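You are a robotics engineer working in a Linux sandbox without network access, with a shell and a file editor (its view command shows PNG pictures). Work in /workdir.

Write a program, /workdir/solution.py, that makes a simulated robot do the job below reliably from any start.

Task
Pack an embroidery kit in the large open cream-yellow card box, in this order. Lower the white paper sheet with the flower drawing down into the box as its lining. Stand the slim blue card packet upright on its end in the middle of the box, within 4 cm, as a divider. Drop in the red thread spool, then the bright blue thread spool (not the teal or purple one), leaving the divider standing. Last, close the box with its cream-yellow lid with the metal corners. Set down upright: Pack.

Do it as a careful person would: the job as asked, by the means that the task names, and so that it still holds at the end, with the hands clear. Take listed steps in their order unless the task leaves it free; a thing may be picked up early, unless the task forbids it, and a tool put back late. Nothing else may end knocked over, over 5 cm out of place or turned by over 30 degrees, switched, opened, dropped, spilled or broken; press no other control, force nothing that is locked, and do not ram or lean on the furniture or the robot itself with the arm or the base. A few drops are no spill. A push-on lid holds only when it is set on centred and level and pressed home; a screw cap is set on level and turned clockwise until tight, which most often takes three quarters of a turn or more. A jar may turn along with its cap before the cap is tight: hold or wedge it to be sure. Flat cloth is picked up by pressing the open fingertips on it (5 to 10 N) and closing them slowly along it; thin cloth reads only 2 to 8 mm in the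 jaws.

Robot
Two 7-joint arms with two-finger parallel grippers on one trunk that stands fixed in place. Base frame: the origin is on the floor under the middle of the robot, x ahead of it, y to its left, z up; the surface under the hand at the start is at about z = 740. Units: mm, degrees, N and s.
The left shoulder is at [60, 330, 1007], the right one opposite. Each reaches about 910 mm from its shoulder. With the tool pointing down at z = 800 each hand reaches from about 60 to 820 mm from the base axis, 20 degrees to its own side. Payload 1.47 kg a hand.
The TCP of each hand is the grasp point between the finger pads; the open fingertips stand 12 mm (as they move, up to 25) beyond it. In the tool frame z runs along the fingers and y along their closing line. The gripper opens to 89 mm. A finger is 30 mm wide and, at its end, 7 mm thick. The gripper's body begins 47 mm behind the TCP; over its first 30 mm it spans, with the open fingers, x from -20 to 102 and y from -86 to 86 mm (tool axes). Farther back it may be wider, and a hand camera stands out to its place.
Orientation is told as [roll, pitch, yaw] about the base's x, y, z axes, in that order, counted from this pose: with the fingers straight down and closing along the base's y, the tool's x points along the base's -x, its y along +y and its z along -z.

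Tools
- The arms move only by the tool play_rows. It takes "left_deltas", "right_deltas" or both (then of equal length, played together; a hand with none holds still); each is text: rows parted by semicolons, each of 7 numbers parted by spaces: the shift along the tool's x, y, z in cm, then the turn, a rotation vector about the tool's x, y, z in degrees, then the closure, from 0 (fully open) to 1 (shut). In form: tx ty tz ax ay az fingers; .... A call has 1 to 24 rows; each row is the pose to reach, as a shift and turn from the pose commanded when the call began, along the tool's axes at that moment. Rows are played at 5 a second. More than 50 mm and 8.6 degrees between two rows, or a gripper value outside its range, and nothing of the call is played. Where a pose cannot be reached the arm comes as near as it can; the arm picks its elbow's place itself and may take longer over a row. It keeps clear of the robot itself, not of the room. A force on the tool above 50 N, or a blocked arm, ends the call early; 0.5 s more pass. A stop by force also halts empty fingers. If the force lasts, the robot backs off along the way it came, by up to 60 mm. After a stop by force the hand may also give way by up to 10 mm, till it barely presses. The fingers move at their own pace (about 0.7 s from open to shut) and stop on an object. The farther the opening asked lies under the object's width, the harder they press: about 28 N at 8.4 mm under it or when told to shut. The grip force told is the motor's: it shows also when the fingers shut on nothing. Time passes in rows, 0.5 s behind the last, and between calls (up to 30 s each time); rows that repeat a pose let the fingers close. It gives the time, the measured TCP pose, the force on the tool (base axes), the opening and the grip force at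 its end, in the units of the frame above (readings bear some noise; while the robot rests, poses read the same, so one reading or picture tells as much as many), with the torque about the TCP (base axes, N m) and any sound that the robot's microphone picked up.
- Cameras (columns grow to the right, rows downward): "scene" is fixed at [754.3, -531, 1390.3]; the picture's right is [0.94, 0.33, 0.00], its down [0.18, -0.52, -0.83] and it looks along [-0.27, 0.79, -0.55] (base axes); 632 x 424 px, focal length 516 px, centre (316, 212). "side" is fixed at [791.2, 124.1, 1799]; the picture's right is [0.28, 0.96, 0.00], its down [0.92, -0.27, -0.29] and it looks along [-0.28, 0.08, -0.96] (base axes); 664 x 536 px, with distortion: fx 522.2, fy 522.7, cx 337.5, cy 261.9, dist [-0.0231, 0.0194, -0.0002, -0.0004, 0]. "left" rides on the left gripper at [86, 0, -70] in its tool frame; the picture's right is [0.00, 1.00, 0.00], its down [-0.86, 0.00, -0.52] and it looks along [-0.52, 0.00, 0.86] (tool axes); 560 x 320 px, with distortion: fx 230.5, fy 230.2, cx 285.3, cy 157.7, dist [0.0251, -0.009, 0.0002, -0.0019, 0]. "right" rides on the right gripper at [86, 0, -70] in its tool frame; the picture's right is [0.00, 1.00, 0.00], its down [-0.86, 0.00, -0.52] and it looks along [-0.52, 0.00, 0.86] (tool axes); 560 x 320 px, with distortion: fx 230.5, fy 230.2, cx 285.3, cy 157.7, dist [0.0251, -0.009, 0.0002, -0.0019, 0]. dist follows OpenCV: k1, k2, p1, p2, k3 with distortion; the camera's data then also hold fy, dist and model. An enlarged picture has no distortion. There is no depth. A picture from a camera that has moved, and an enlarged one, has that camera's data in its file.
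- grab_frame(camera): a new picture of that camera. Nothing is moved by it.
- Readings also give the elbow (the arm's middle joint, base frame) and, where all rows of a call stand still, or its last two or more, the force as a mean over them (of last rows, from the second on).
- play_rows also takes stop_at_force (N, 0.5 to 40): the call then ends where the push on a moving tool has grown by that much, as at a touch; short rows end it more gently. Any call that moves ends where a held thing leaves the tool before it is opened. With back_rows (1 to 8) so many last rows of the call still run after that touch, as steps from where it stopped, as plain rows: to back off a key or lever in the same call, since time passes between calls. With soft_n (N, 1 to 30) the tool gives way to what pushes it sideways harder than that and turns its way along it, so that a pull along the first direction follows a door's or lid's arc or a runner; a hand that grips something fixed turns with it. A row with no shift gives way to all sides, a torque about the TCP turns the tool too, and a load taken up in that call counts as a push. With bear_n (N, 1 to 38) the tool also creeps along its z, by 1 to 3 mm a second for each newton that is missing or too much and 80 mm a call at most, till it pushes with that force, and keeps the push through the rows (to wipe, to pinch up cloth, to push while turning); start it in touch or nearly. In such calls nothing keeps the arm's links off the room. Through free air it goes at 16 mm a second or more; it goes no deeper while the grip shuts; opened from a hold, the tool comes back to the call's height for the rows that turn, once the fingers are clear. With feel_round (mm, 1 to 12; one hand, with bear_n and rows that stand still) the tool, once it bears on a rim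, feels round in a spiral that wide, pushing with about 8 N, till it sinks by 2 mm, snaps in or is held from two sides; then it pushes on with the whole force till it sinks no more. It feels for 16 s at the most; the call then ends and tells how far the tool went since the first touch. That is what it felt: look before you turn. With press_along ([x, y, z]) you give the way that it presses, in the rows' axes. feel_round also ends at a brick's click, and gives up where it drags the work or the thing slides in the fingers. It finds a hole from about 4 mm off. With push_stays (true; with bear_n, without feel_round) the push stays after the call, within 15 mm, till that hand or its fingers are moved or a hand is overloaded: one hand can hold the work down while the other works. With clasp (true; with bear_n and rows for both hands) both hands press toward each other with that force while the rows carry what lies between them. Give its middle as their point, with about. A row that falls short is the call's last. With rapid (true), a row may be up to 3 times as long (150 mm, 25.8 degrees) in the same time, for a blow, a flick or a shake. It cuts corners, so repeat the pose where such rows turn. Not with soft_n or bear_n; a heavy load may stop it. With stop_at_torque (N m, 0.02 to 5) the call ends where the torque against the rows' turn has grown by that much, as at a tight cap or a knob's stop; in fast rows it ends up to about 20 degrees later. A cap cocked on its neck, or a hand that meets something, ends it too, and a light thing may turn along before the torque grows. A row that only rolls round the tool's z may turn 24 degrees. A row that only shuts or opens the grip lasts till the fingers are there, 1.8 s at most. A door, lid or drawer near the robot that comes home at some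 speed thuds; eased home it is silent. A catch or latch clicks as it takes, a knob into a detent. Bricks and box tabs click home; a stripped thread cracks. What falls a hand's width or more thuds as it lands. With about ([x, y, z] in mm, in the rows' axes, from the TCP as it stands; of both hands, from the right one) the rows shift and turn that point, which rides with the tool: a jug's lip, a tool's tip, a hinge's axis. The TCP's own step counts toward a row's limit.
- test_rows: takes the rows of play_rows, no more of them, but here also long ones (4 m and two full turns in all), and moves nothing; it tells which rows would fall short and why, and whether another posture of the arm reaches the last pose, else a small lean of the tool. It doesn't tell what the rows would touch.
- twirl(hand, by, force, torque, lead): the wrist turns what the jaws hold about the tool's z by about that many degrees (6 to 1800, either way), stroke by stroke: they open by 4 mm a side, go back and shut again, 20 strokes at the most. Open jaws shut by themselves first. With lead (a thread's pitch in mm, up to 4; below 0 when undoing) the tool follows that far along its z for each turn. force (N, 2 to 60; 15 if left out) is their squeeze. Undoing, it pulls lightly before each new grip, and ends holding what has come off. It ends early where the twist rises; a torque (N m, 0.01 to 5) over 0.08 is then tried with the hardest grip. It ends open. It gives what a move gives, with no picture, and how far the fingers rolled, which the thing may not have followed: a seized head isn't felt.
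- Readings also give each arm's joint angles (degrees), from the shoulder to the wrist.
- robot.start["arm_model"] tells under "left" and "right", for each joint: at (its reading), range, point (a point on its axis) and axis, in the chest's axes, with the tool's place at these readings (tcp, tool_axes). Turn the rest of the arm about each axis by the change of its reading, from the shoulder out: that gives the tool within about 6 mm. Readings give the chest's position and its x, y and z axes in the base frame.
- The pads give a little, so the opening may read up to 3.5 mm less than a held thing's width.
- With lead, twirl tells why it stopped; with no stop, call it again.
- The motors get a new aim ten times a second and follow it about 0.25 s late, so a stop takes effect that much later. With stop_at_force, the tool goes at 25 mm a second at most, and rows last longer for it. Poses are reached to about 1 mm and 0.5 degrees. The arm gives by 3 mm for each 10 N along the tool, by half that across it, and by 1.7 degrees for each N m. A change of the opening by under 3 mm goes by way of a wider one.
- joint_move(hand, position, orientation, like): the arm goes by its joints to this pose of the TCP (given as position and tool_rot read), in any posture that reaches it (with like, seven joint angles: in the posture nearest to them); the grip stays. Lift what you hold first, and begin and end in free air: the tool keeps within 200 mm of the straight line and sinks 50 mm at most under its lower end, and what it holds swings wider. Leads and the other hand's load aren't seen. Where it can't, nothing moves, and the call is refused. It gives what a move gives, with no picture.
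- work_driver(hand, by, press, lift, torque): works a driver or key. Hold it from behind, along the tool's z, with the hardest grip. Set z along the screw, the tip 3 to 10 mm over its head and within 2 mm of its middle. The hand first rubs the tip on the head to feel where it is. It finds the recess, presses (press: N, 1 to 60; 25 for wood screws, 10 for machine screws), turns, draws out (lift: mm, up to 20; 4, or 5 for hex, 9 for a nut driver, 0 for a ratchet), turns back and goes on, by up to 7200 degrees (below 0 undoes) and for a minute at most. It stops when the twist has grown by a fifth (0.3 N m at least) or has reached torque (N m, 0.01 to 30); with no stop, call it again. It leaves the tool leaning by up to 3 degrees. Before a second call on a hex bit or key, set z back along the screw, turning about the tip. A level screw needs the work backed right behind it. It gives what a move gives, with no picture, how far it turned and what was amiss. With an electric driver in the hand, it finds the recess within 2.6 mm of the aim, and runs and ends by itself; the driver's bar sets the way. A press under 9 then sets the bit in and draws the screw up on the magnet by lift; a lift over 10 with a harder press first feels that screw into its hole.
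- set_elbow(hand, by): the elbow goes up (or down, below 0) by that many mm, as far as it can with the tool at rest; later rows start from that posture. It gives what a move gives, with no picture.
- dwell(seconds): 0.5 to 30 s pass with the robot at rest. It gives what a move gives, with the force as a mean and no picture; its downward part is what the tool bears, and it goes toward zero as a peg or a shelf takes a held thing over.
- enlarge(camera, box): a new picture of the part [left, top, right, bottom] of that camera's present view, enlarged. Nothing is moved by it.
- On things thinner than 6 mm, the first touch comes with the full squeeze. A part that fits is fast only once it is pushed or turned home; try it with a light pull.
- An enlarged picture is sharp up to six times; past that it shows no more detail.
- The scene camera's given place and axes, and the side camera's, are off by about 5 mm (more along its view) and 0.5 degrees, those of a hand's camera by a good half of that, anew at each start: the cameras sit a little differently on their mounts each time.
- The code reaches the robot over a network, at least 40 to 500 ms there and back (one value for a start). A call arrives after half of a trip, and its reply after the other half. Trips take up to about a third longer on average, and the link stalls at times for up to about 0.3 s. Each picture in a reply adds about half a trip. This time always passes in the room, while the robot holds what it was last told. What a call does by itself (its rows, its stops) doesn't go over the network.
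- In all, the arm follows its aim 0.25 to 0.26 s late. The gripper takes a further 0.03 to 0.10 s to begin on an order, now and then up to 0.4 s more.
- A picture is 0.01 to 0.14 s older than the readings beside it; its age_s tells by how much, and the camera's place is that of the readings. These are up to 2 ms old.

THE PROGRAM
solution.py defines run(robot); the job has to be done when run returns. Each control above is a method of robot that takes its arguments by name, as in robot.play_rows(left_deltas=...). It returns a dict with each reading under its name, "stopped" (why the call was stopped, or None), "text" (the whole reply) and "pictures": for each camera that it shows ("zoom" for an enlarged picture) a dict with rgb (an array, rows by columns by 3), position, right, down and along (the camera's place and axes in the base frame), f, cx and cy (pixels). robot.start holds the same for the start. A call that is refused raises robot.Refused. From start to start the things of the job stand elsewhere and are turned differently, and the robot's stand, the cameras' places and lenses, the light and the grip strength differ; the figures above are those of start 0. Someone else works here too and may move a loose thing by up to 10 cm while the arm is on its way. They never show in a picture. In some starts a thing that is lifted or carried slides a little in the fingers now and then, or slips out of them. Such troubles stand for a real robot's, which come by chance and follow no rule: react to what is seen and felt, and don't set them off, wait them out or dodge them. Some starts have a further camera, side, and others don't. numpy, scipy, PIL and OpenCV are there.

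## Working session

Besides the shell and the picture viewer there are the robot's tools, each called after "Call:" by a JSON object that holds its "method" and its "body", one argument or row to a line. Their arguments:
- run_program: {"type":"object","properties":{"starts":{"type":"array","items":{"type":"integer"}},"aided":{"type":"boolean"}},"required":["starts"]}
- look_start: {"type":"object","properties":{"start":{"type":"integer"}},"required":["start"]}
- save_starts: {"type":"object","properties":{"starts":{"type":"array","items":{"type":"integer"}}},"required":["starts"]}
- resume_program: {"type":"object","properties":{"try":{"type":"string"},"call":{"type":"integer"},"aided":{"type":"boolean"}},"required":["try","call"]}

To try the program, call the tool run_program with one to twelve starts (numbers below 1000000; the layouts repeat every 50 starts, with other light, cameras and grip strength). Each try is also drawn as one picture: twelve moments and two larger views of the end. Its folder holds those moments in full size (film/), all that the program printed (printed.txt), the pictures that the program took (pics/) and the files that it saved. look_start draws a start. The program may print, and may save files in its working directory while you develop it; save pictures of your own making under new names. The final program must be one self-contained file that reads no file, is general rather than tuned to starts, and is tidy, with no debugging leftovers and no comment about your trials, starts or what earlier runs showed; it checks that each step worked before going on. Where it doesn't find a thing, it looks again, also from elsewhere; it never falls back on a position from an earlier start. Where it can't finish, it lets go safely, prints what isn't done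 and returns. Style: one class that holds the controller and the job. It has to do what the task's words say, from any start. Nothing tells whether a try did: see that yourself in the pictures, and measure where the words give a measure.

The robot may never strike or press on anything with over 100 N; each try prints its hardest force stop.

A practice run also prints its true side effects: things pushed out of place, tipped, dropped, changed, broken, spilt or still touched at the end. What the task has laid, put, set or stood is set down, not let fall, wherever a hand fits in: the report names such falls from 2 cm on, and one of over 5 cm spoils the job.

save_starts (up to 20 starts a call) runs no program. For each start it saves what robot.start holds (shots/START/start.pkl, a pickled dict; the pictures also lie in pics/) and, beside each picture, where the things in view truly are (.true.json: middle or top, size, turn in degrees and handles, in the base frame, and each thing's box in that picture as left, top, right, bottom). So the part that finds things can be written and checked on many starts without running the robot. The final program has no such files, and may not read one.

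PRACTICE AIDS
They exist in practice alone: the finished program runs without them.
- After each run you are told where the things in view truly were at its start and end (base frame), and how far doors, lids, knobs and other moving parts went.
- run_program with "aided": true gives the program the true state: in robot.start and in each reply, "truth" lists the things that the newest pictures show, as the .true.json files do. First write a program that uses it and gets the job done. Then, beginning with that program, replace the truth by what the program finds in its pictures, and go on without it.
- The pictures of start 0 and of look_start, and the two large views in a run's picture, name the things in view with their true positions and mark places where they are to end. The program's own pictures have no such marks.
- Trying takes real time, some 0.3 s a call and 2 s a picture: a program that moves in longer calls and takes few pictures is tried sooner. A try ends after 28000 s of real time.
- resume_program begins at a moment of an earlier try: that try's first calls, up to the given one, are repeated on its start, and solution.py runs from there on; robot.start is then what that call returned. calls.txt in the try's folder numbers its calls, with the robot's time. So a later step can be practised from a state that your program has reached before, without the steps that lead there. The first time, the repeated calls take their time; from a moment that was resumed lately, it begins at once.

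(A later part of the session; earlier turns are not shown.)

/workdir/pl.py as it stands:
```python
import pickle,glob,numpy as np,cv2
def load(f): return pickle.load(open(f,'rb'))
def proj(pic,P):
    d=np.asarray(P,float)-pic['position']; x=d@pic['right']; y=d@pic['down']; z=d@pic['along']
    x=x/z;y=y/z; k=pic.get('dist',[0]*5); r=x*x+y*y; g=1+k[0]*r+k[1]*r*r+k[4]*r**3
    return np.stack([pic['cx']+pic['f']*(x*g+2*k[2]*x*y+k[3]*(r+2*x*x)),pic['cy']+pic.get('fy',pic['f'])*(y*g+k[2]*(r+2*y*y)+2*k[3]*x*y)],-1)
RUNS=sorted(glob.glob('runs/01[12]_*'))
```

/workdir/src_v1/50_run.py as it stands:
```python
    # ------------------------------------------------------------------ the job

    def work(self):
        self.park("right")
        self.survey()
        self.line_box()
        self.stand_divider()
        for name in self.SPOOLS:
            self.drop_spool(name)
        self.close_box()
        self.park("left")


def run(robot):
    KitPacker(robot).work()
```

```bash
cd /workdir; cat src/30_job.py src/40_lid.py
```

```text
    # ------------------------------------------------------------------ taking and placing

    def box_point(self, x, y, height):
        box = self.things["box"]
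        return vec(box.p[0], box.p[1], height) + box.R @ vec(x, y, 0)

    def over_box(self, p):
        box = self.things["box"]
        return bool(np.all(np.abs((p - box.p) @ box.R)[:2] < self.SIZE["box"][:2] / 2))

    def support(self, p):
        return self.FLOOR if self.over_box(p) else self.TABLE

    def hover(self, name, plan):
        """Brings the hand over a planned pose and looks again, till the thing that the plan is about has stayed put."""
        for _ in range(6):
            chosen, before = plan(), self.things[name]
            above = vec(*chosen.p[:2], self.TRAVEL if self.carrying else max(chosen.p[2] + 100, 882))
            if self.travel(above, chosen.R, gap=chosen.gap, step=25 if self.carrying else 40):
                return None
            if not self.recognise(name, [self.look()]):
                self.find(name)
                if self.displacement(name, before) < 9:
                    self.travel(above, chosen.R, step=25)
            if self.displacement(name, before) < 9:
                turn = yawed(wrapped(self.things[name].yaw - before.yaw, 180))
                chosen.p, chosen.R = self.things[name].p + turn @ (chosen.p - before.p), turn @ chosen.R
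                return chosen
        raise RuntimeError("the %s does not stay in one place" % name)

    def descend(self, p, R, margin=6.0):
        """Goes down to a pose, stopping at a touch; tells whether it came within the margin."""
        above = vec(*p[:2], min(self.pose("left")[0][2], self.RIM + 90))
        if not self.go(above, self.within_reach("left", above, R), step=20):
            self.go(p, R, step=5, stop_at_force=6)
        return np.linalg.norm(self.pose("left")[0] - p) < margin

    def grasps(self, name, pitches):
        """The ways to take a thing by two of its sides, the narrow way round being the cheaper."""
        thing, options = self.things[name], []
        extent = lambda direction: np.abs(direction @ thing.R) @ self.SIZE[name]
        for turn, pitch, play in product((0, 90, 180, 270), pitches, (36, 26, 16)):
            R = self.tool(thing.yaw + turn, pitch)
            width = extent(R[:, 1])
            depth = -R[2, 2] * self.fingertip(width - 4) + abs(R[2, 0]) * 15
            height = max(self.support(thing.p) + 2.5 + depth, thing.p[2] + extent(UP) / 2 - 17)
            if width < 60:
                gap = min(width + play, self.OPEN)
                options.append(Record(p=vec(*(thing.p - 10 * R[:, 2])[:2], height), R=R, pitch=pitch, width=width, gap=gap,
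                                      points=self.hand_points(gap), cost=(36 - play) / 5 + 12 * (width > 40)))
        return options

    def holds(self, grasp):
        return abs(self.state["left_opening"] - grasp.width) < 6 and self.state["left_gripper_force"] > 8

    def pick(self, name, plan):
        """Grasps and lifts a thing; returns the grasp if it is in the hand."""
        grasp = self.hover(name, plan)
        if grasp and self.descend(grasp.p, grasp.R):
            self.grip(grasp.width - 7, rows=6)
            self.grip(0)
            self.carrying = name
            if self.holds(grasp) and not self.rise(self.TRAVEL, step=20) and self.holds(grasp):
                return grasp
        return None

    def lower_into_box(self, plan, margin, held):
        """Takes what the hand holds down to a planned pose in the box; returns the pose if it got there."""
        for _ in range(4):
            place = self.hover("box", plan)
            if not held():
                return None
            if place and self.descend(place.p, place.R, margin):
                return place
            self.rise(self.TRAVEL, step=20)
        raise RuntimeError("something is in the way of the %s" % self.carrying)

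    def let_go(self, play):
        """Eases the fingers off what they hold, opens them a little and lifts the hand clear."""
        width = self.state["left_opening"]
        if self.carrying and width > 6:
            self.grip(width - 5)
            self.grip(min(width + 8, self.OPEN), rows=5)
            self.grip(min(width + play, self.OPEN))
        self.carrying = None
        self.rise(self.TRAVEL, step=20)

    # ------------------------------------------------------------------ the sheet

    def plan_pinch(self):
        sheet, points = self.things["sheet"], self.hand_points(self.OPEN)
        options = [Record(p=sheet.p + yawed(sheet.yaw) @ vec(shift, 0, 13), R=self.tool(sheet.yaw + flip + skew),
                          gap=self.OPEN, points=points, cost=(shift / 4) ** 2 + (skew / 5) ** 2)
                   for flip, skew, shift in product((0, 180), range(-24, 25, 6), range(-24, 25, 4))]
        return self.choose(options, self.prisms(), "pinch the sheet")

    def pinch(self, grasp, gap):
        """Presses the open fingertips on the sheet and gathers it into a loose bow, which leaves no fold."""
        if not self.descend(grasp.p + UP * 7, grasp.R) or not self.go(grasp.p - UP * 13, grasp.R, step=3, stop_at_force=3):
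            return False
        p, R = self.pose("left")
        self.play({"left": [(p, R, self.OPEN)] * 2}, bear_n=8)
        p, R = self.pose("left")
        self.play({"left": [(p + UP * (self.fingertip(g) - self.fingertip(self.OPEN)), R, g)
                            for g in np.linspace(self.OPEN, gap, 11)[1:]]}, bear_n=8)
        p, R = self.pose("left")
        self.play({"left": [(p + UP * z, R, gap - 22 * np.interp(z, [6, 14, 24, 45], [0, 0.25, 0.55, 1]))
                            for z in (3, 6, 10, 14, 19, 24, 30, 36, 45, 60, 80)]})
        self.rise(self.TRAVEL, step=20)
        return not any(left.match > 0.66 and np.linalg.norm(left.p - grasp.p) < 70 for left in self.drawings(self.look()))

    def plan_lining(self, hold, skew):
        box, points, options = self.things["box"], self.hand_points(self.OPEN), []
        for turn, pitch, x, y in product(range(0, 360, 15), (0, 5, 10, 15, 20), (-30, -20, -10, 0, 10, 20, 30), (-24, 0, 24)):
            middle = self.box_point(x, y, self.FLOOR + 30 + 0.4 * pitch)
            options.append(Record(
                p=middle - yawed(box.yaw + turn) @ hold, R=self.tool(box.yaw + turn, pitch), gap=None, points=points,
                cost=(wrapped(turn + skew, 180) / 10) ** 2 + (pitch / 6) ** 2 + (x / 14) ** 2 + (y / 24) ** 2))
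        place = self.choose(options, self.prisms(hollow=True), "lower the sheet into the box")
        place.p = place.p + UP * 24
        return place

    def lay_sheet(self, attempt):
        grasp = self.hover("sheet", self.plan_pinch)
        if grasp and self.pinch(grasp, max(56 - 8 * attempt, 40)):
            self.carrying = "sheet"
            sheet, heading = self.things["sheet"], azimuth(grasp.R[:, 0])
            hold = (sheet.p - grasp.p) @ yawed(heading) * vec(1, 1, 0)
            self.lower_into_box(lambda: self.plan_lining(hold, sheet.yaw - heading), 15, lambda: True)
            p, R = self.pose("left")
            gaps = np.append(np.linspace(self.gap["left"], 50, 5)[1:], np.linspace(50, self.OPEN, 11)[1:])
            self.play({"left": [(p - UP * np.interp(gap, [45, self.OPEN], [0, 24]), R, gap) for gap in gaps]}, stop_at_force=8)
            self.grip(self.OPEN, rows=2)
            self.carrying = None
        self.rise(self.TRAVEL, gap=self.OPEN, step=20)

    def lined(self, view):
        """Whether a good part of the sheet shows on the floor of the box."""
        floor = np.array([self.box_point(x, y, self.FLOOR) for x in range(-100, 101, 5) for y in range(-135, 136, 5)])
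        pixels = self.project(view, floor)
        paper = (self.sample(self.layer(view, "box"), pixels) < 0.1) & (self.sample(view.rgb.min(axis=2) * view.free, pixels) > 100)
        return 25 * paper.sum() > 0.35 * np.prod(self.SIZE["sheet"][:2])

    # ------------------------------------------------------------------ the packet

    def upright(self):
        return self.things["packet"].R[2, 2] > 0.9

    def plan_standing(self, grasp, in_box):
        """A pose 12 mm above the one in which the held packet stands in the box's middle, or on a spare place."""
        box, options = self.things["box"], []
        points = np.vstack([self.hand_points(grasp.width + 30), grasp.ends])
        feet = [self.box_point(0, 0, self.FLOOR)] if in_box else [
            self.spare_place + vec(x, y, 0) for x, y in product((0, -50, 50), repeat=2)]
        for foot, turn in product(feet, range(0, 360, 10)):
            options.append(Record(p=foot - yawed(box.yaw + turn) @ grasp.hold + UP * 12, R=self.tool(box.yaw + turn, grasp.final),
                                  gap=0, points=points, cost=(wrapped(turn, grasp.period) / 30) ** 2 * in_box))
        return self.choose(options, self.prisms(("packet",), in_box), "stand the packet up")

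    def plan_packet(self):
        """A grasp at the packet's top; if it lies, a slanted one at an end, which a quarter turn brings to the top."""
        packet, upright, options, costs = self.things["packet"], self.upright(), [], {}
        for grasp in self.grasps("packet", (0, 5, 10, 15, 20, -10) if upright else (-35, -25, -15, 50, 60, 70)):
            top = UP if upright else -np.sign(grasp.pitch) * unit(grasp.R[:, 0] * vec(1, 1, 0))
            grasp.p = grasp.p + top * 35 * (not upright)
            grasp.final = grasp.pitch if upright else grasp.pitch - 90 * np.sign(grasp.pitch)
            grasp.hold = self.tool(0, grasp.final) @ ((packet.p - 55 * top - grasp.p) @ grasp.R)
            grasp.ends = (packet.p - 55 * top + np.array(list(product((-22, 22), (-10, 10), [0]))) @ packet.R.T - grasp.p) @ grasp.R
            grasp.period = 90 if grasp.width > 40 else 180
            if grasp.pitch not in costs:
                try:
                    costs[grasp.pitch] = self.plan_standing(grasp, upright).cost
                except RuntimeError:
                    costs[grasp.pitch] = np.inf
            grasp.cost += costs[grasp.pitch] + ((abs(grasp.final) - 45 * (not upright)) / 12) ** 2
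            options.append(grasp)
        return self.choose(options, self.prisms(("packet",), self.over_box(packet.p)), "grasp the packet")

    def stand_packet(self, attempt):
        grasp, place = self.pick("packet", self.plan_packet), None
        if grasp and self.upright():
            place = self.lower_into_box(lambda: self.plan_standing(grasp, True), 15, lambda: self.holds(grasp))
        elif grasp:
            place = self.plan_standing(grasp, False)
            self.travel(vec(*place.p[:2], self.TRAVEL), place.R, step=25)
            self.descend(place.p, place.R)
        if place and self.holds(grasp):
            self.go(place.p - UP * 30, place.R, step=1.5, stop_at_force=3)
            self.things["packet"] = Record(p=place.p * vec(1, 1, 0) + UP * (self.TABLE + 55), R=np.eye(3), yaw=0.0)
        self.let_go(30)

    # ------------------------------------------------------------------ the spools

    def plan_spool(self, name):
        options = self.grasps(name, (0, 10, 20, -10, 30))
        for grasp in options:
            grasp.cost += ((grasp.pitch - 8) / 10) ** 2
        return self.choose(options, self.prisms((name,), self.over_box(self.things[name].p)), "grasp the " + name)

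    def plan_drop(self, name, grasp):
        """A pose just over the box's floor, well away from the divider."""
        box, options = self.things["box"], []
        points = np.vstack([self.hand_points(grasp.width + 12), list(product((-30, 0, 30), (-15, 15), (0, 28)))])
        places = [(self.box_point(x, y, self.FLOOR + grasp.p[2] - self.TABLE + 3), (x / 60) ** 2 + ((abs(y) - 85) / 20) ** 2)
                  for x, y in product((-60, -30, 0, 30, 60), (-95, -80, -65, 65, 80, 95))]
        for turn, pitch in product(range(0, 360, 15), (0, 15, 30)):
            R = self.tool(box.yaw + turn, pitch)
            options += [Record(p=p + UP * (0.3 * pitch + fall), R=R, gap=0, points=points, cost=cost + (pitch / 15) ** 2 + (fall / 10) ** 2)
                        for (p, cost), fall in product(places, (0, 15, 30))]
        return self.choose(options, self.prisms((name,), hollow=True), "put the %s into the box" % name)

    def drop_spool(self, name):
        grasp = self.pick(name, lambda: self.plan_spool(name))
        if grasp:
            self.lower_into_box(lambda: self.plan_drop(name, grasp), 20, lambda: self.holds(grasp))
        self.let_go(12)

    # ------------------------------------------------------------------ the lid
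    # The pose of the clasped lid is the middle of its skirt's lower edge, and its rotation.

    def clasp_poses(self, plan, gap):
        """Both hands' poses in the lid's frame, the left one on the side with the plan's azimuth."""
        poses = {}
        for hand, outward in zip(self.HANDS, (plan.side, plan.side + 180)):
            R = turned(yawed(plan.side) @ vec(-plan.lean, 0, 0)) @ self.tool(outward + 180, plan.pitch)
            touch = (yawed(outward) @ vec(self.SIZE["lid"][plan.side // 90 % 2] / 2 + gap, 0, 16)
                     + yawed(plan.side) @ vec(0, plan.offset, 0))
            poses[hand] = (touch - R @ vec(15, 0, self.fingertip(self.CLASP_GAP)), R)
        return poses

    @staticmethod
    def riding(poses, p, R):
        return {hand: (p + R @ q, R @ Q) for hand, (q, Q) in poses.items()}

    def lid_base(self):
        lid = self.things["lid"]
        return lid.p - lid.R[:, 2] * self.SIZE["lid"][2] / 2, lid.R

    def plan_clasp(self):
        lid, box = self.things["lid"], self.things["box"]
        start, end = self.lid_base()[0], self.box_point(0, 0, self.RIM + 30)
        points, prisms = self.hand_points(self.CLASP_GAP), self.prisms(("lid",))
        nearest = wrapped(box.yaw - lid.yaw, 180)
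        options = []
        turns = [turn for turn in (nearest - 180, nearest, nearest + 180) if abs(turn) < 125]
        for side, (offset, lean), pitch, turn in product(
                (0, 90, 180, 270), ((-25, 0), (0, 0), (25, 0), (30, 5), (40, 9), (55, 10)), (15, 22, 30), turns):
            plan = Record(side=side, offset=offset, lean=lean, pitch=pitch, turn=turn)
            poses = self.clasp_poses(plan, 0)
            way = [(start, lid.R)] + [(vec(*(start + (end - start) * k)[:2], end[2]), yawed(lid.yaw + turn * k))
                                      for k in np.linspace(0, 1, 4)]
            strain = sum(max(self.strain(hand, *self.riding(poses, *pose)[hand]) for pose in way) for hand in self.HANDS)
            room = min(self.clearance(p + points @ R.T, prisms)
                       for p, R in self.riding(self.clasp_poses(plan, 8), start, lid.R).values())
            plan.cost = strain + (offset / 35) ** 2 + (lean / 10) ** 2 + ((pitch - 22) / 8) ** 2 + excess(-room, -8, 2)
            options.append(plan)
        return min(options, key=lambda option: option.cost)

    def hands_beside_lid(self, plan, gap, height, **options):
        p, R = self.lid_base()
        goals = self.riding(self.clasp_poses(plan, gap), p + UP * height, R)
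        return self.move({hand: (q, self.within_reach(hand, q, Q)) for hand, (q, Q) in goals.items()},
                         gap=self.CLASP_GAP, **options)

    def across(self):
        return unit(self.pose("left")[0] - self.pose("right")[0])

    def squeeze(self):
        return (self.force("left") - self.force("right")) @ self.across() / 2

    def hand_marks(self):
        return np.vstack([p + 60 * np.vstack([R.T, -R.T]) for p, R in map(self.pose, self.HANDS)])

    def clasped_lid(self):
        """The lid's pose, from where the hands that clasp it are now."""
        marks = self.hand_marks()
        middle, held = marks.mean(axis=0), self.clasp.marks.mean(axis=0)
        R = Rotation.align_vectors(marks - middle, self.clasp.marks - held)[0].as_matrix()
        return middle - R @ held, R

    def take_lid(self):
        """Measures the box and the lid with both cameras and clasps the lid by its skirt; tells whether that worked."""
        box_views = [self.find("box")]
        lid_views = [self.find("lid")]
        self.park("left")
        box_views.append(self.look_at(self.box_point(0, 0, self.RIM), 330, "right"))
        self.park("right")
        plan, before = self.plan_clasp(), self.things["lid"]
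        for gap, height in ((25, 150), (14, 45)):
            self.hands_beside_lid(plan, gap, height)
            views = [self.look(hand) for hand in self.HANDS]
            if not self.recognise("lid", views) or self.displacement("lid", before) > 20:
                return False
            lid_views += views
        if not self.recognise("box", box_views):
            return False
        self.things["box"], self.things["lid"] = self.calibrate(
            self.sightings + [("box", self.things["box"], box_views), ("lid", self.things["lid"], lid_views)])[-2:]
        if self.hands_beside_lid(plan, 9, 0, step=5, stop_at_force=8):
            return False
        self.hands_beside_lid(plan, 4, 0, step=5)
        self.play({hand: [(*self.pose(hand), self.CLASP_GAP)] * 8 for hand in self.HANDS}, bear_n=self.SQUEEZE, clasp=True)
        p, R = self.lid_base()
        p += self.across() * ((self.pose("left")[0] + self.pose("right")[0]) / 2 - p).dot(self.across())
        self.clasp = Record(marks=(self.hand_marks() - p) @ R, yaw=self.things["lid"].yaw + plan.turn, home=(p, R))
        return self.squeeze() > self.SQUEEZE / 2

    def carry(self, p, R, step=10.0, rows=6, turn=1.5, **options):
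        """Takes the clasped lid straight to a pose, so many rows at a time; tells whether it got there freely."""
        for _ in range(40):
            p0, R0 = self.clasped_lid()
            swing = Rotation.from_matrix(R @ R0.T).as_rotvec(degrees=True)
            count = int(np.ceil(max(np.linalg.norm(p - p0) / step, np.linalg.norm(swing) / turn, 1)))
            parts = np.linspace(0, 1, count + 1)[1:rows + 1]
            stopped = self.play({hand: [(p0 + (p - p0) * k, turned(swing * k) @ self.pose(hand)[1], self.CLASP_GAP) for k in parts]
                                 for hand in self.HANDS}, p0, bear_n=self.SQUEEZE, clasp=True, **options)
            if stopped or self.squeeze() < self.SQUEEZE / 3 or (self.force("left") + self.force("right"))[2] > 5:
                return False
            if count <= rows:
                return np.linalg.norm(self.clasped_lid()[0] - p) < 8
        return False

    def nest(self, side, play):
        """Hooks one corner of the lid over the box, draws the box into it and lowers the lid; tells whether it is home."""
        level = yawed(self.clasp.yaw + wrapped(self.things["box"].yaw - self.clasp.yaw, 180))
        rim, half = self.box_point(0, 0, self.RIM), self.SIZE["lid"] / 2
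        x, y = (level[:, axis] * np.sign(level[:, axis] @ vec(-1, side, 0)) for axis in (0, 1))
        tilted = turned(np.degrees(np.cross(UP, 9 * (x / half[0] + y / half[1])))) @ level
        hooked, drawn = rim + (x + y) * play, rim - (x + y) * (play - 2)
        if (self.carry(hooked + UP * 24, tilted, step=5, turn=1) and self.carry(hooked + UP * 4, tilted, step=2.5, rows=2)
                and self.carry(drawn + UP * 4, tilted, step=2.5) and self.carry(drawn - UP * 13, level, step=2, rows=2, turn=0.6)
                and self.carry(drawn - UP * 23, level, step=2.5, rows=2)):
            self.carry(drawn - UP * 36, level, step=1.5, rows=10, stop_at_force=8)
        return self.clasped_lid()[0][2] < self.RIM - 25

    def release_lid(self):
        """Parts the hands and takes them up and away."""
        if self.clasp:
            goals = {hand: (self.pose(hand)[0] + self.across() * side * 14, self.pose(hand)[1])
                     for hand, side in zip(self.HANDS, (1, -1))}
            for _ in range(3):
                if not self.move(goals, step=4):
                    break
        self.clasp = None
        for hand in self.HANDS:
            self.rise(self.TRAVEL, hand, step=25)
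        self.park("right")

    def lift_lid(self):
        p, R = self.clasped_lid()
        return self.carry(vec(p[0], p[1], max(p[2], self.RIM + 30)), R, step=6)

    def return_lid(self):
        p, R = self.clasp.home
        if self.lift_lid() and self.carry(vec(p[0], p[1], self.RIM + 30), R) and self.carry(p + UP * 12, R, step=3, rows=3):
            self.carry(p - UP * 6, R, step=1.5, rows=12, stop_at_force=6)

    def put_lid_on(self):
        """Tries to seat the lid; if it will not go on, puts it back. Tells whether the hands felt it go home."""
        home = False
        if self.take_lid():
            for side, play in ((-1, 9), (1, 15)):
                if self.lift_lid() and self.carry(self.box_point(0, 0, self.RIM + 30), yawed(self.clasp.yaw)):
                    home = self.nest(side, play)
                if home or self.squeeze() < self.SQUEEZE / 3:
                    break
            else:
                self.return_lid()
        self.release_lid()
        return home

    def close_box(self):
        for _ in range(4):
            home = self.put_lid_on()
            if home:
                self.things["lid"] = Record(p=self.box_point(0, 0, self.RIM - 13), R=self.things["box"].R, yaw=self.things["box"].yaw)
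            self.find("lid")
            offset = self.things["lid"].p - self.box_point(0, 0, self.RIM - 13)
            if np.linalg.norm(offset[:2]) < 30 and (home or abs(offset[2]) < 4):
                return
        raise RuntimeError("the lid does not go on")
```

```bash
cd /workdir; cat src/50_run.py dev_log.py; cat ed.py show.py; ls runs | tail; cat runs/018_*/log.txt
```

```text
    # ------------------------------------------------------------------ the job

    def in_place(self, name):
        thing = self.things[name]
        if name == "packet":
            return self.upright() and np.linalg.norm((thing.p - self.things["box"].p)[:2]) < 30
        return self.over_box(thing.p)

    def inspect(self, names):
        """Looks into the box and notes which of the things handled so far are packed as they should be."""
        view = self.find("box")
        for name in names:
            if name == "sheet" and (name in self.done or self.lined(view)):
                self.done.add(name)
                continue
            if not self.recognise(name, [view]):
                self.find(name)
            self.done = self.done | {name} if self.in_place(name) else self.done - {name}

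    def pack(self):
        attempts = {}
        while not self.done.issuperset(self.CONTENTS):
            name = next(name for name in self.CONTENTS if name not in self.done)
            attempt = attempts[name] = attempts.get(name, -1) + 1
            if attempt == 7:
                raise RuntimeError("the %s does not get into the box as it should" % name)
            if name == "sheet":
                self.lay_sheet(attempt)
            elif name == "packet":
                self.stand_packet(attempt)
            else:
                self.drop_spool(name)
            self.inspect(attempts)

    def give_up(self):
        """Sets down whatever is held, and clears the hands."""
        if self.clasp:
            self.return_lid()
        elif self.carrying:
            self.travel(vec(*self.spare_place[:2], self.TRAVEL), self.tool(0), step=25)
            self.descend(self.spare_place + UP * 20, self.tool(0))
            self.let_go(50)
        self.release_lid()

    def work(self):
        try:
            self.park("right")
            self.survey()
            self.pack()
            self.close_box()
            self.done.add("lid")
            self.park("left")
        except (RuntimeError, self.robot.Refused) as trouble:
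            print("Stopped: %s. Not done: %s." % (
                trouble, ", ".join(name for name in self.CONTENTS + ("lid",) if name not in self.done) or "nothing"))
            try:
                self.give_up()
            except (RuntimeError, self.robot.Refused) as trouble:
                print("The hands could not be cleared: %s." % trouble)


def run(robot):
    KitPacker(robot).work()

import pickle, time, traceback
NAMES={'cream storage box':'box','cream storage box lid':'lid','pattern sheet':'sheet','bead pack':'packet'}
class Dev(KitPacker):
    def __init__(s,robot):
        super().__init__(robot); s.log=open('log.txt','w'); s.n=0; s.truth={}; s.raw={}; s.calls=0; s.cur=None; s.tag=''
        s.read(robot.start)
    def note(s,*a):
        with np.printoptions(precision=1,suppress=True,linewidth=200):
            print('%6.1f #%d'%(s.state['t'],s.calls),*[round(float(v),2) if isinstance(v,(float,np.floating)) else v for v in a],file=s.log,flush=True)
    def read(s,rep):
        tr=rep.get('truth')
        if not tr: return
        sp=[]
        for t in (tr['things'] if isinstance(tr,dict) else tr):
            if 'top' in t: continue
            if t['name']=='thread spool':
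                if t['centre'][0]<860 and abs(t['size'][2]-56)<1.5 and abs(t['size'][0]-30)<1.5: sp.append(t)
            elif t['name'] in NAMES: s.put(NAMES[t['name']],t)
        if len(sp)==2:
            for n,t in zip(s.SPOOLS,sp): s.put(n,t)
        elif len(sp)==1 and 'red spool' in s.truth:
            n=min(s.SPOOLS,key=lambda n:np.linalg.norm(s.truth[n].p-sp[0]['centre']))
            if s.cur in s.SPOOLS and np.linalg.norm(s.truth[n].p-sp[0]['centre'])>8: n=s.cur
            s.put(n,sp[0])
    def put(s,n,t):
        p=np.array(t['centre'],float)
        if n=='sheet':
            c=np.array(t['corners']); e=c[0]-c[3]+c[1]-c[2]; yaw=azimuth(e); p=np.r_[c.mean(0)[:2],c[:,2].min()]; tilt=t['top_z']-p[2]
        elif n in s.SPOOLS: yaw=24; tilt=t['tilt']
        else: yaw=t['yaw']; tilt=t['tilt']
        old=s.truth.get(n)
        if old is None or np.linalg.norm(old.p-p)>2.5 or abs(wrapped(old.yaw-yaw))>2.5 or abs(old.tilt-tilt)>(2.5 if n!='lid' else 0.5): s.note('   TRUE',n,p,yaw,'tilt',tilt)
        s.truth[n]=Record(p=p,yaw=yaw,R=yawed(yaw),tilt=tilt); s.raw[n]=t
    def call(s,control,**a):
        rep=super().call(control,**a); s.calls+=1; s.read(rep)
        if rep.get('stopped'): s.note('  stop',rep['stopped'][:70],s.pose('left')[0],s.force('left'),'open',s.state['left_opening'])
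        for line in rep.get('text','').split('\n'):
            if any(w in line.lower() for w in ('sound','heard','short','thud')): s.note('  text',line[:160])
        return rep
    def choose(s,o,pr,what):
        t=time.process_time(); b=super().choose(o,pr,what)
        if what!='stand the packet up' or s.carrying:
            l,h=s.lean_and_heading(b.R); s.note(' plan',what,b.p,'head',round(h),'lean',round(np.linalg.norm(l)),'gap',b.gap,'cost',b.cost,'room',b.room,'cpu',time.process_time()-t)
        return b
    def view(s,cam,pic):
        s.n+=1; v=super().view(cam,pic); v.n=s.n
        pickle.dump(dict(pic=pic,cam=cam,truth={k:vars(x) for k,x in s.truth.items()},things={k:vars(x) for k,x in s.things.items()},mount=s.mount,white=s.white,carrying=s.carrying,state={k:x for k,x in s.state.items() if k not in('pictures','arm_model','truth','text')}),open('v%02d_x_%s.pkl'%(s.n,cam),'wb'))
        return v
    def err(s,n,t):
        T=s.truth.get(n); return np.r_[t.p-T.p,wrapped(t.yaw-T.yaw,90 if n=='sheet' else 180)] if T else ''
    def recognise(s,n,views):
        t0=time.process_time(); ok=super().recognise(n,views); t=s.things.get(n)
        if ok: s.note('see',n,[v.n for v in views],t.p,round(t.yaw),'m',t.match,'s',t.shown,'err',s.err(n,t),'cpu',time.process_time()-t0)
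        else: s.note('MISS',n,[v.n for v in views])
        return ok
    def calibrate(s,S):
        r=super().calibrate(S); s.note('calib',*[s.err(x[0],t) for x,t in zip(S,r)][-2:],*s.mount.values()); return r
    def lined(s,v):
        r=super().lined(v); s.note('lined',r); return r
    def pinch(s,g,gap):
        r=super().pinch(g,gap); s.note('pinch',gap,r); return r
    def plan_clasp(s):
        r=super().plan_clasp(); s.note(r); return r
    def play(s,rows,pivot=None,**o):
        r=super().play(rows,pivot,**o)
        if pivot is not None: s.note('carry',s.clasped_lid()[0],'sq',s.squeeze(),s.force('left')+s.force('right'),'d',np.linalg.norm(s.pose('left')[0]-s.pose('right')[0]))
        return r
    def nest(s,*a):
        r=super().nest(*a); s.note('nest',a,r); return r
    def drop_spool(s,n):
        s.cur=n; super().drop_spool(n)
    def inspect(s,n):
        super().inspect(n); s.note('DONE',sorted(s.done),np.round(s.state['left_joint angles']).astype(int))
    def give_up(s):
        s.note(traceback.format_exc()); super().give_up()
def run(robot):
    d=Dev(robot)
    try: d.work()
    except Exception as e:
        d.note(traceback.format_exc()); print('CRASH',repr(e))
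    print('end t',d.state['t'],'calls',d.calls)
def sub(f,a,b,n=1):
    f=f if '/' in f or f.startswith('dev') else 'src/'+f
    s=open(f).read(); assert a in s,(f,a); open(f,'w').write(s.replace(a,b) if n==0 else s.replace(a,b,n))
def between(f,a,b,new):
    f=f if '/' in f or f.startswith('dev') else 'src/'+f
    s=open(f).read(); i=s.index(a); j=s.index(b,i+1) if b else len(s); open(f,'w').write(s[:i]+new+s[j:])
import sys,pickle,cv2,numpy as np
n=int(sys.argv[1]); ims=[]
for f in sys.argv[2:]:
    d=pickle.load(open(f,'rb')); im=cv2.resize(d['pic']['rgb'][:,:,::-1].copy(),(480,274),interpolation=cv2.INTER_AREA)
    cv2.putText(im,f.split('_start')[-1][:-4],(3,12),0,0.4,(0,0,255),1); ims.append(im)
while len(ims)%n: ims.append(ims[0]*0)
cv2.imwrite('/workdir/m.png',np.vstack([np.hstack(ims[i:i+n]) for i in range(0,len(ims),n)]))
012_start5
012_start7
013_start5
014_start5
015_start5
016_start5
017_start5
018_start14
018_start2
018_start30
   0.0 #0    TRUE sheet [430.  249.8 740. ] 4.09 tilt 1.0
   0.0 #0    TRUE box [725. 139. 802.] 2.0 tilt 0
   0.0 #0    TRUE packet [542. 355. 795.] -104.0 tilt 0
   0.0 #0    TRUE lid [380. -50. 835.] 0.0 tilt 0
   0.0 #0    TRUE red spool [400. 400. 755.] 24 tilt 90
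   0.0 #0    TRUE blue spool [400. 480. 755.] 24 tilt 90
  19.8 #10 see box [1, 2, 3] [729.  137.5 802. ] 2 m 0.67 s 0.91 err [ 4.  -1.5  0.   0.3] cpu 0.56
  19.8 #10 see lid [1, 2, 3] [383.5 -51.  835. ] 0 m 0.51 s 0.58 err [ 3.5 -1.   0.   0.1] cpu 0.81
  19.8 #10 calib [ 1.7 -0.3  0.  -0.1] [ 0.1 -0.2  0.  -0.2] [-0.2  2.9 -3.  -0.1 -0.   0.1] [-0. -0. -0.  0.  0.  0.]
  19.8 #10 MISS sheet [1, 2, 3]
  28.8 #13 see sheet [4] [429.1 250.1 740. ] 3 m 0.81 s 1.0 err [-0.9  0.4  0.  -0.9] cpu 1.87
  28.8 #13 see packet [1, 2, 3] [541.9 355.2 795. ] 83 m 0.83 s 1.0 err [-0.1  0.2  0.   7.4] cpu 1.71
  35.4 #17 see packet [5] [541.8 355.4 795. ] 76 m 0.9 s 1.0 err [-0.2  0.4  0.  -0.5] cpu 0.57
  35.4 #17 see red spool [1, 2, 3] [401.1 401.2 755. ] 23 m 0.86 s 1.0 err [ 1.1  1.2  0.  -0.5] cpu 0.84
  35.4 #17 see blue spool [1, 2, 3] [401.3 481.1 755. ] 23 m 0.83 s 1.0 err [ 1.3  1.1  0.  -0.7] cpu 0.59
  35.4 #17  plan pinch the sheet [429.1 250.1 753. ] head 3 lean 0 gap 89.0 cost 0.0 room 58.2 cpu 0.0
  41.2 #21 see sheet [6] [429.  250.7 740. ] 4 m 0.74 s 1.0 err [-1.   0.9  0.  -0.3] cpu 1.34
  51.4 #25   stop stopped in row 4 (left hand): the force on the tool changed by as much [430.5 250.4 753.4] [ 0.7  0.9 -0.4] open 88.7
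  52.4 #26    TRUE sheet [430.5 249.8 740. ] 4.09 tilt 5.0
  55.0 #27    TRUE sheet [431.5 249.8 740. ] 3.54 tilt 31.0
  58.0 #28    TRUE sheet [429.8 251.5 775. ] 3.83 tilt 69.0
  60.2 #29    TRUE sheet [430.5 250.5 929. ] 3.85 tilt 69.0
  60.2 #30 pinch 56 True
  60.2 #30  plan lower the sheet into the box [716.7 138.3 776. ] head 2 lean 5 gap None cost 1.2 room 17.91 cpu 0.02
  65.6 #31    TRUE sheet [720.8 137.8 922. ] 1.94 tilt 78.0
  65.6 #32 Traceback (most recent call last):
  File "solution.py", line 1115, in run
    try: d.work()
         ~~~~~~^^
  File "solution.py", line 1022, in work
    self.pack()
    ~~~~~~~~~^^
  File "solution.py", line 1001, in pack
    self.lay_sheet(attempt)
    ~~~~~~~~~~~~~~^^^^^^^^^
  File "solution.py", line 720, in lay_sheet
    self.lower_into_box(lambda: self.plan_lining(hold, sheet.yaw - heading), 15, lambda: True)
    ~~~~~~~~~~~~~~~~~~~^^^^^^^^^^^^^^^^^^^^^^^^^^^^^^^^^^^^^^^^^^^^^^^^^^^^^^^^^^^^^^^^^^^^^^^
  File "solution.py", line 661, in lower_into_box
    place = self.hover("box", plan)
  File "solution.py", line 612, in hover
    if not self.recognise(name, [self.look()]):
           ~~~~~~~~~~~~~~^^^^^^^^^^^^^^^^^^^^^
  File "solution.py", line 1089, in recognise
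    t0=time.process_time(); ok=super().recognise(n,views); t=s.things.get(n)
                               ~~~~~~~~~~~~~~~~~^^^^^^^^^
  File "solution.py", line 530, in recognise
    rated = [(self.rating(name, thing, views, 0.15), thing)] * (thing.match > 0.58)
            ~~~~~~~~~~~~~~~~~~~~~~~~~~~~~~~~~~~~~~~~~~~~~~~~~^~~~~~~~~~~~~~~~~~~~~~
TypeError: can't multiply sequence by non-int of type 'numpy.bool'

   0.0 #0    TRUE sheet [480.  199.8 740. ] 4.09 tilt 1.0
   0.0 #0    TRUE box [741.  58. 802.] -1.0 tilt 0
   0.0 #0    TRUE packet [493. 566. 795.] 110.0 tilt 0
   0.0 #0    TRUE lid [ 430. -100.  835.] 0.0 tilt 0
   0.0 #0    TRUE red spool [450. 350. 755.] 24 tilt 90
   0.0 #0    TRUE blue spool [450. 430. 755.] 24 tilt 90
  21.7 #9 see box [1, 2, 3] [743.8  61.2 802. ] 0 m 0.86 s 0.72 err [2.8 3.2 0.  0.5] cpu 0.65
  21.7 #9 see lid [1, 2, 3] [431.6 -97.3 835. ] 0 m 0.7 s 0.63 err [ 1.6  2.7  0.  -0.2] cpu 0.96
  21.7 #9 calib [ 1.9 -0.3  0.   0.6] [ 0.  -0.4  0.  -0.2] [1.9 0.6 1.4 0.1 0.2 0. ] [ 0. -0.  0.  0.  0.  0.]
  21.7 #9 see sheet [1, 2, 3] [479.8 201.  740. ] 5 m 0.83 s 1.0 err [-0.2  1.2  0.   0.4] cpu 3.83
  21.7 #9 see packet [1, 2, 3] [493.3 565.4 795. ] 112 m 0.86 s 1.0 err [ 0.3 -0.6  0.   2.3] cpu 1.99
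  36.5 #12 see packet [4] [494.1 566.4 795. ] -70 m 0.9 s 1.0 err [1.1 0.4 0.  0. ] cpu 0.69
  36.5 #12 see red spool [1, 2, 3] [452.  350.4 755. ] 24 m 0.82 s 1.0 err [ 2.   0.4  0.  -0.4] cpu 1.05
  36.5 #12 see blue spool [1, 2, 3] [451.8 430.3 755. ] 24 m 0.81 s 1.0 err [1.8 0.3 0.  0.4] cpu 0.86
  36.5 #12  plan pinch the sheet [479.8 201.  753. ] head 5 lean 0 gap 89.0 cost 0.0 room 38.41 cpu 0.0
  46.6 #16 see sheet [5] [479.9 200.5 740. ] 4 m 0.74 s 1.0 err [-0.1  0.7  0.  -0.5] cpu 1.7
  59.8 #20   stop stopped in row 5 (left hand): the force on the tool changed by as much [479.9 200.5 753.5] [0.1 0.1 1. ] open 89.0
  61.2 #21    TRUE sheet [481.2 199.5 740. ] 4.38 tilt 5.0
  64.2 #22    TRUE sheet [482.8 199.2 740. ] 4.65 tilt 30.0
  67.3 #23    TRUE sheet [477.5 203.5 778. ] 5.44 tilt 76.0
  69.9 #24    TRUE sheet [476.8 203.  929. ] 5.41 tilt 76.0
  69.9 #25 pinch 56 True
  69.9 #25  plan lower the sheet into the box [733.1  81.8 778. ] head 0 lean 10 gap None cost 4.34 room 24.61 cpu 0.06
  76.1 #26    TRUE sheet [742.5  80.8 930. ] -0.27 tilt 72.0
  76.1 #27 Traceback (most recent call last):
  File "solution.py", line 1115, in run
    try: d.work()
         ~~~~~~^^
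  File "solution.py", line 1022, in work
    self.pack()
    ~~~~~~~~~^^
  File "solution.py", line 1001, in pack
    self.lay_sheet(attempt)
    ~~~~~~~~~~~~~~^^^^^^^^^
  File "solution.py", line 720, in lay_sheet
    self.lower_into_box(lambda: self.plan_lining(hold, sheet.yaw - heading), 15, lambda: True)
    ~~~~~~~~~~~~~~~~~~~^^^^^^^^^^^^^^^^^^^^^^^^^^^^^^^^^^^^^^^^^^^^^^^^^^^^^^^^^^^^^^^^^^^^^^^
  File "solution.py", line 661, in lower_into_box
    place = self.hover("box", plan)
  File "solution.py", line 612, in hover
    if not self.recognise(name, [self.look()]):
           ~~~~~~~~~~~~~~^^^^^^^^^^^^^^^^^^^^^
  File "solution.py", line 1089, in recognise
    t0=time.process_time(); ok=super().recognise(n,views); t=s.things.get(n)
                               ~~~~~~~~~~~~~~~~~^^^^^^^^^
  File "solution.py", line 530, in recognise
    rated = [(self.rating(name, thing, views, 0.15), thing)] * (thing.match > 0.58)
            ~~~~~~~~~~~~~~~~~~~~~~~~~~~~~~~~~~~~~~~~~~~~~~~~~^~~~~~~~~~~~~~~~~~~~~~
TypeError: can't multiply sequence by non-int of type 'numpy.bool'

   0.0 #0    TRUE sheet [430.  199.8 740. ] 4.09 tilt 1.0
   0.0 #0    TRUE box [690. 120. 802.] 0.0 tilt 0
   0.0 #0    TRUE packet [545. 195. 795.] 89.0 tilt 0
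   0.0 #0    TRUE lid [ 380. -100.  835.] 0.0 tilt 0
   0.0 #0    TRUE red spool [400. 350. 755.] 24 tilt 90
   0.0 #0    TRUE blue spool [400. 430. 755.] 24 tilt 90
  21.0 #10 MISS box [1, 2, 3]
  24.2 #12 MISS box [4]
  27.7 #14 MISS box [5]
  30.1 #16 MISS box [6]
  34.4 #19 MISS box [7]
  37.1 #21 see box [8] [685.  119.7 802. ] 0 m 0.51 s 0.87 err [-5.  -0.3  0.  -0.4] cpu 0.32
  37.1 #21 see lid [1, 2, 3] [379.  -96.5 835. ] -1 m 0.51 s 0.59 err [-1.   3.5  0.  -0.6] cpu 0.68
  37.1 #21 calib [ 2.1 -2.4  0.  -0.1] [ 0.1 -2.6  0.  -0.4] [-0.7  0.1 -9.2  0.2 -0.1 -0.2] [-0. -0. -0. -0.  0.  0.]
  37.1 #21 see sheet [1, 2, 3] [431.5 198.2 740. ] 3 m 0.84 s 1.0 err [ 1.5 -1.6  0.  -0.8] cpu 4.49
  37.1 #21 see packet [1, 2, 3] [547.9 192.9 795. ] 85 m 0.79 s 1.0 err [ 2.9 -2.1  0.  -4.1] cpu 2.47
  48.7 #24 see packet [9] [546.9 192.6 795. ] 89 m 0.88 s 1.0 err [ 1.9 -2.4  0.   0.4] cpu 0.52
  48.7 #24 see red spool [1, 2, 3] [403.5 348.4 755. ] 24 m 0.85 s 1.0 err [ 3.5 -1.6  0.  -0.4] cpu 0.57
  48.7 #24 see blue spool [1, 2, 3] [403.7 428.1 755. ] 23 m 0.8 s 1.0 err [ 3.7 -1.9  0.  -0.7] cpu 0.59
  48.7 #24  plan pinch the sheet [431.5 198.2 753. ] head -171 lean 0 gap 89.0 cost 4.06 room 46.43 cpu 0.02
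  58.6 #28 see sheet [10] [427.4 201.5 740. ] 3 m 0.82 s 1.0 err [-2.6  1.8  0.  -0.9] cpu 1.78
  69.9 #32   stop stopped in row 4 (left hand): the force on the tool changed by as much [426.7 202.6 753.7] [0.2 0.4 0.8] open 88.4
  71.0 #33    TRUE sheet [430.2 199.5 740. ] 3.83 tilt 5.0
  73.7 #34    TRUE sheet [430.5 197.  740. ] 1.09 tilt 31.0
  77.3 #35    TRUE sheet [427.  198.2 774. ] 9.28 tilt 85.0
  79.7 #36    TRUE sheet [425.8 198.2 923. ] 9.23 tilt 84.0
  79.7 #37 pinch 56 True
  79.7 #37  plan lower the sheet into the box [682.1 117.6 776. ] head 0 lean 5 gap None cost 1.56 room 17.91 cpu 0.03
  87.1 #38    TRUE sheet [686.  120.2 922. ] 85.35 tilt 84.0
  87.1 #39 Traceback (most recent call last):
  File "solution.py", line 1115, in run
    try: d.work()
         ~~~~~~^^
  File "solution.py", line 1022, in work
    self.pack()
    ~~~~~~~~~^^
  File "solution.py", line 1001, in pack
    self.lay_sheet(attempt)
    ~~~~~~~~~~~~~~^^^^^^^^^
  File "solution.py", line 720, in lay_sheet
    self.lower_into_box(lambda: self.plan_lining(hold, sheet.yaw - heading), 15, lambda: True)
    ~~~~~~~~~~~~~~~~~~~^^^^^^^^^^^^^^^^^^^^^^^^^^^^^^^^^^^^^^^^^^^^^^^^^^^^^^^^^^^^^^^^^^^^^^^
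  File "solution.py", line 661, in lower_into_box
    place = self.hover("box", plan)
  File "solution.py", line 612, in hover
    if not self.recognise(name, [self.look()]):
           ~~~~~~~~~~~~~~^^^^^^^^^^^^^^^^^^^^^
  File "solution.py", line 1089, in recognise
    t0=time.process_time(); ok=super().recognise(n,views); t=s.things.get(n)
                               ~~~~~~~~~~~~~~~~~^^^^^^^^^
  File "solution.py", line 530, in recognise
    rated = [(self.rating(name, thing, views, 0.15), thing)] * (thing.match > 0.58)
            ~~~~~~~~~~~~~~~~~~~~~~~~~~~~~~~~~~~~~~~~~~~~~~~~~^~~~~~~~~~~~~~~~~~~~~~
TypeError: can't multiply sequence by non-int of type 'numpy.bool'
```

```bash
cd /workdir; python show.py 3 runs/018_start30/v0[1-8]*.pkl runs/018_start30/v11*.pkl; cat ph.py
```

```text
import glob,pickle,time,sys,numpy as np,cv2
exec(''.join(open(f).read() for f in sorted(glob.glob('/workdir/src/*.py'))),globals())
from pl import load
np.set_printoptions(precision=1,suppress=True,linewidth=200)
ST=load('/workdir/shots/0/start.pkl')
def new(): return KitPacker(Record(start=ST))
def getview(k,f):
    d=load(f); k.carrying=d.get("carrying", "x" if "_box_" in f else None)
    d=load(f); k.state.update(d['state']); v=k.view(d['cam'],d['pic']); v.truth={n:Record(**t) for n,t in d['truth'].items()}; v.tag=f.split('_start')[-1][:-4]; v.state=d['state']; return v
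def files(r,pat): return sorted(glob.glob(r+'/v*_'+pat+'*.pkl'))
RUNS=sorted(glob.glob('runs/01[12]_*'))
def err(t,T,per=180): return np.r_[t.p-T.p,wrapped(t.yaw-T.yaw,per)]
def draw(k,v,things=(),size=(480,274),masks=('box','packet','red spool','blue spool','sheet')):
    im=(v.rgb*(0.5+0.5*v.free[...,None]))[:,:,::-1].astype(np.uint8).copy()
    for n,c in zip(('box','packet','red spool','blue spool','sheet'),((0,200,0),(255,255,0),(255,0,255),(0,255,255),(0,0,255))):
        if n in masks:
            m=k.layer(v,n)>0.5; im[m]=(im[m]*0.4+np.array(c)*0.6).astype(np.uint8)
    for n,t in things:
        for u in k.project(v,t.p+k.outline(v,n,t)[0]@t.R.T): cv2.circle(im,tuple(np.round(u).astype(int)),1,(0,0,255),-1)
    im=cv2.resize(im,size,interpolation=cv2.INTER_AREA); cv2.putText(im,v.tag,(3,12),0,0.4,(0,0,255),1); return im
def mont(ims,n):
    while len(ims)%n: ims.append(ims[0]*0)
    cv2.imwrite('/workdir/m.png',np.vstack([np.hstack(ims[i:i+n]) for i in range(0,len(ims),n)]))
```

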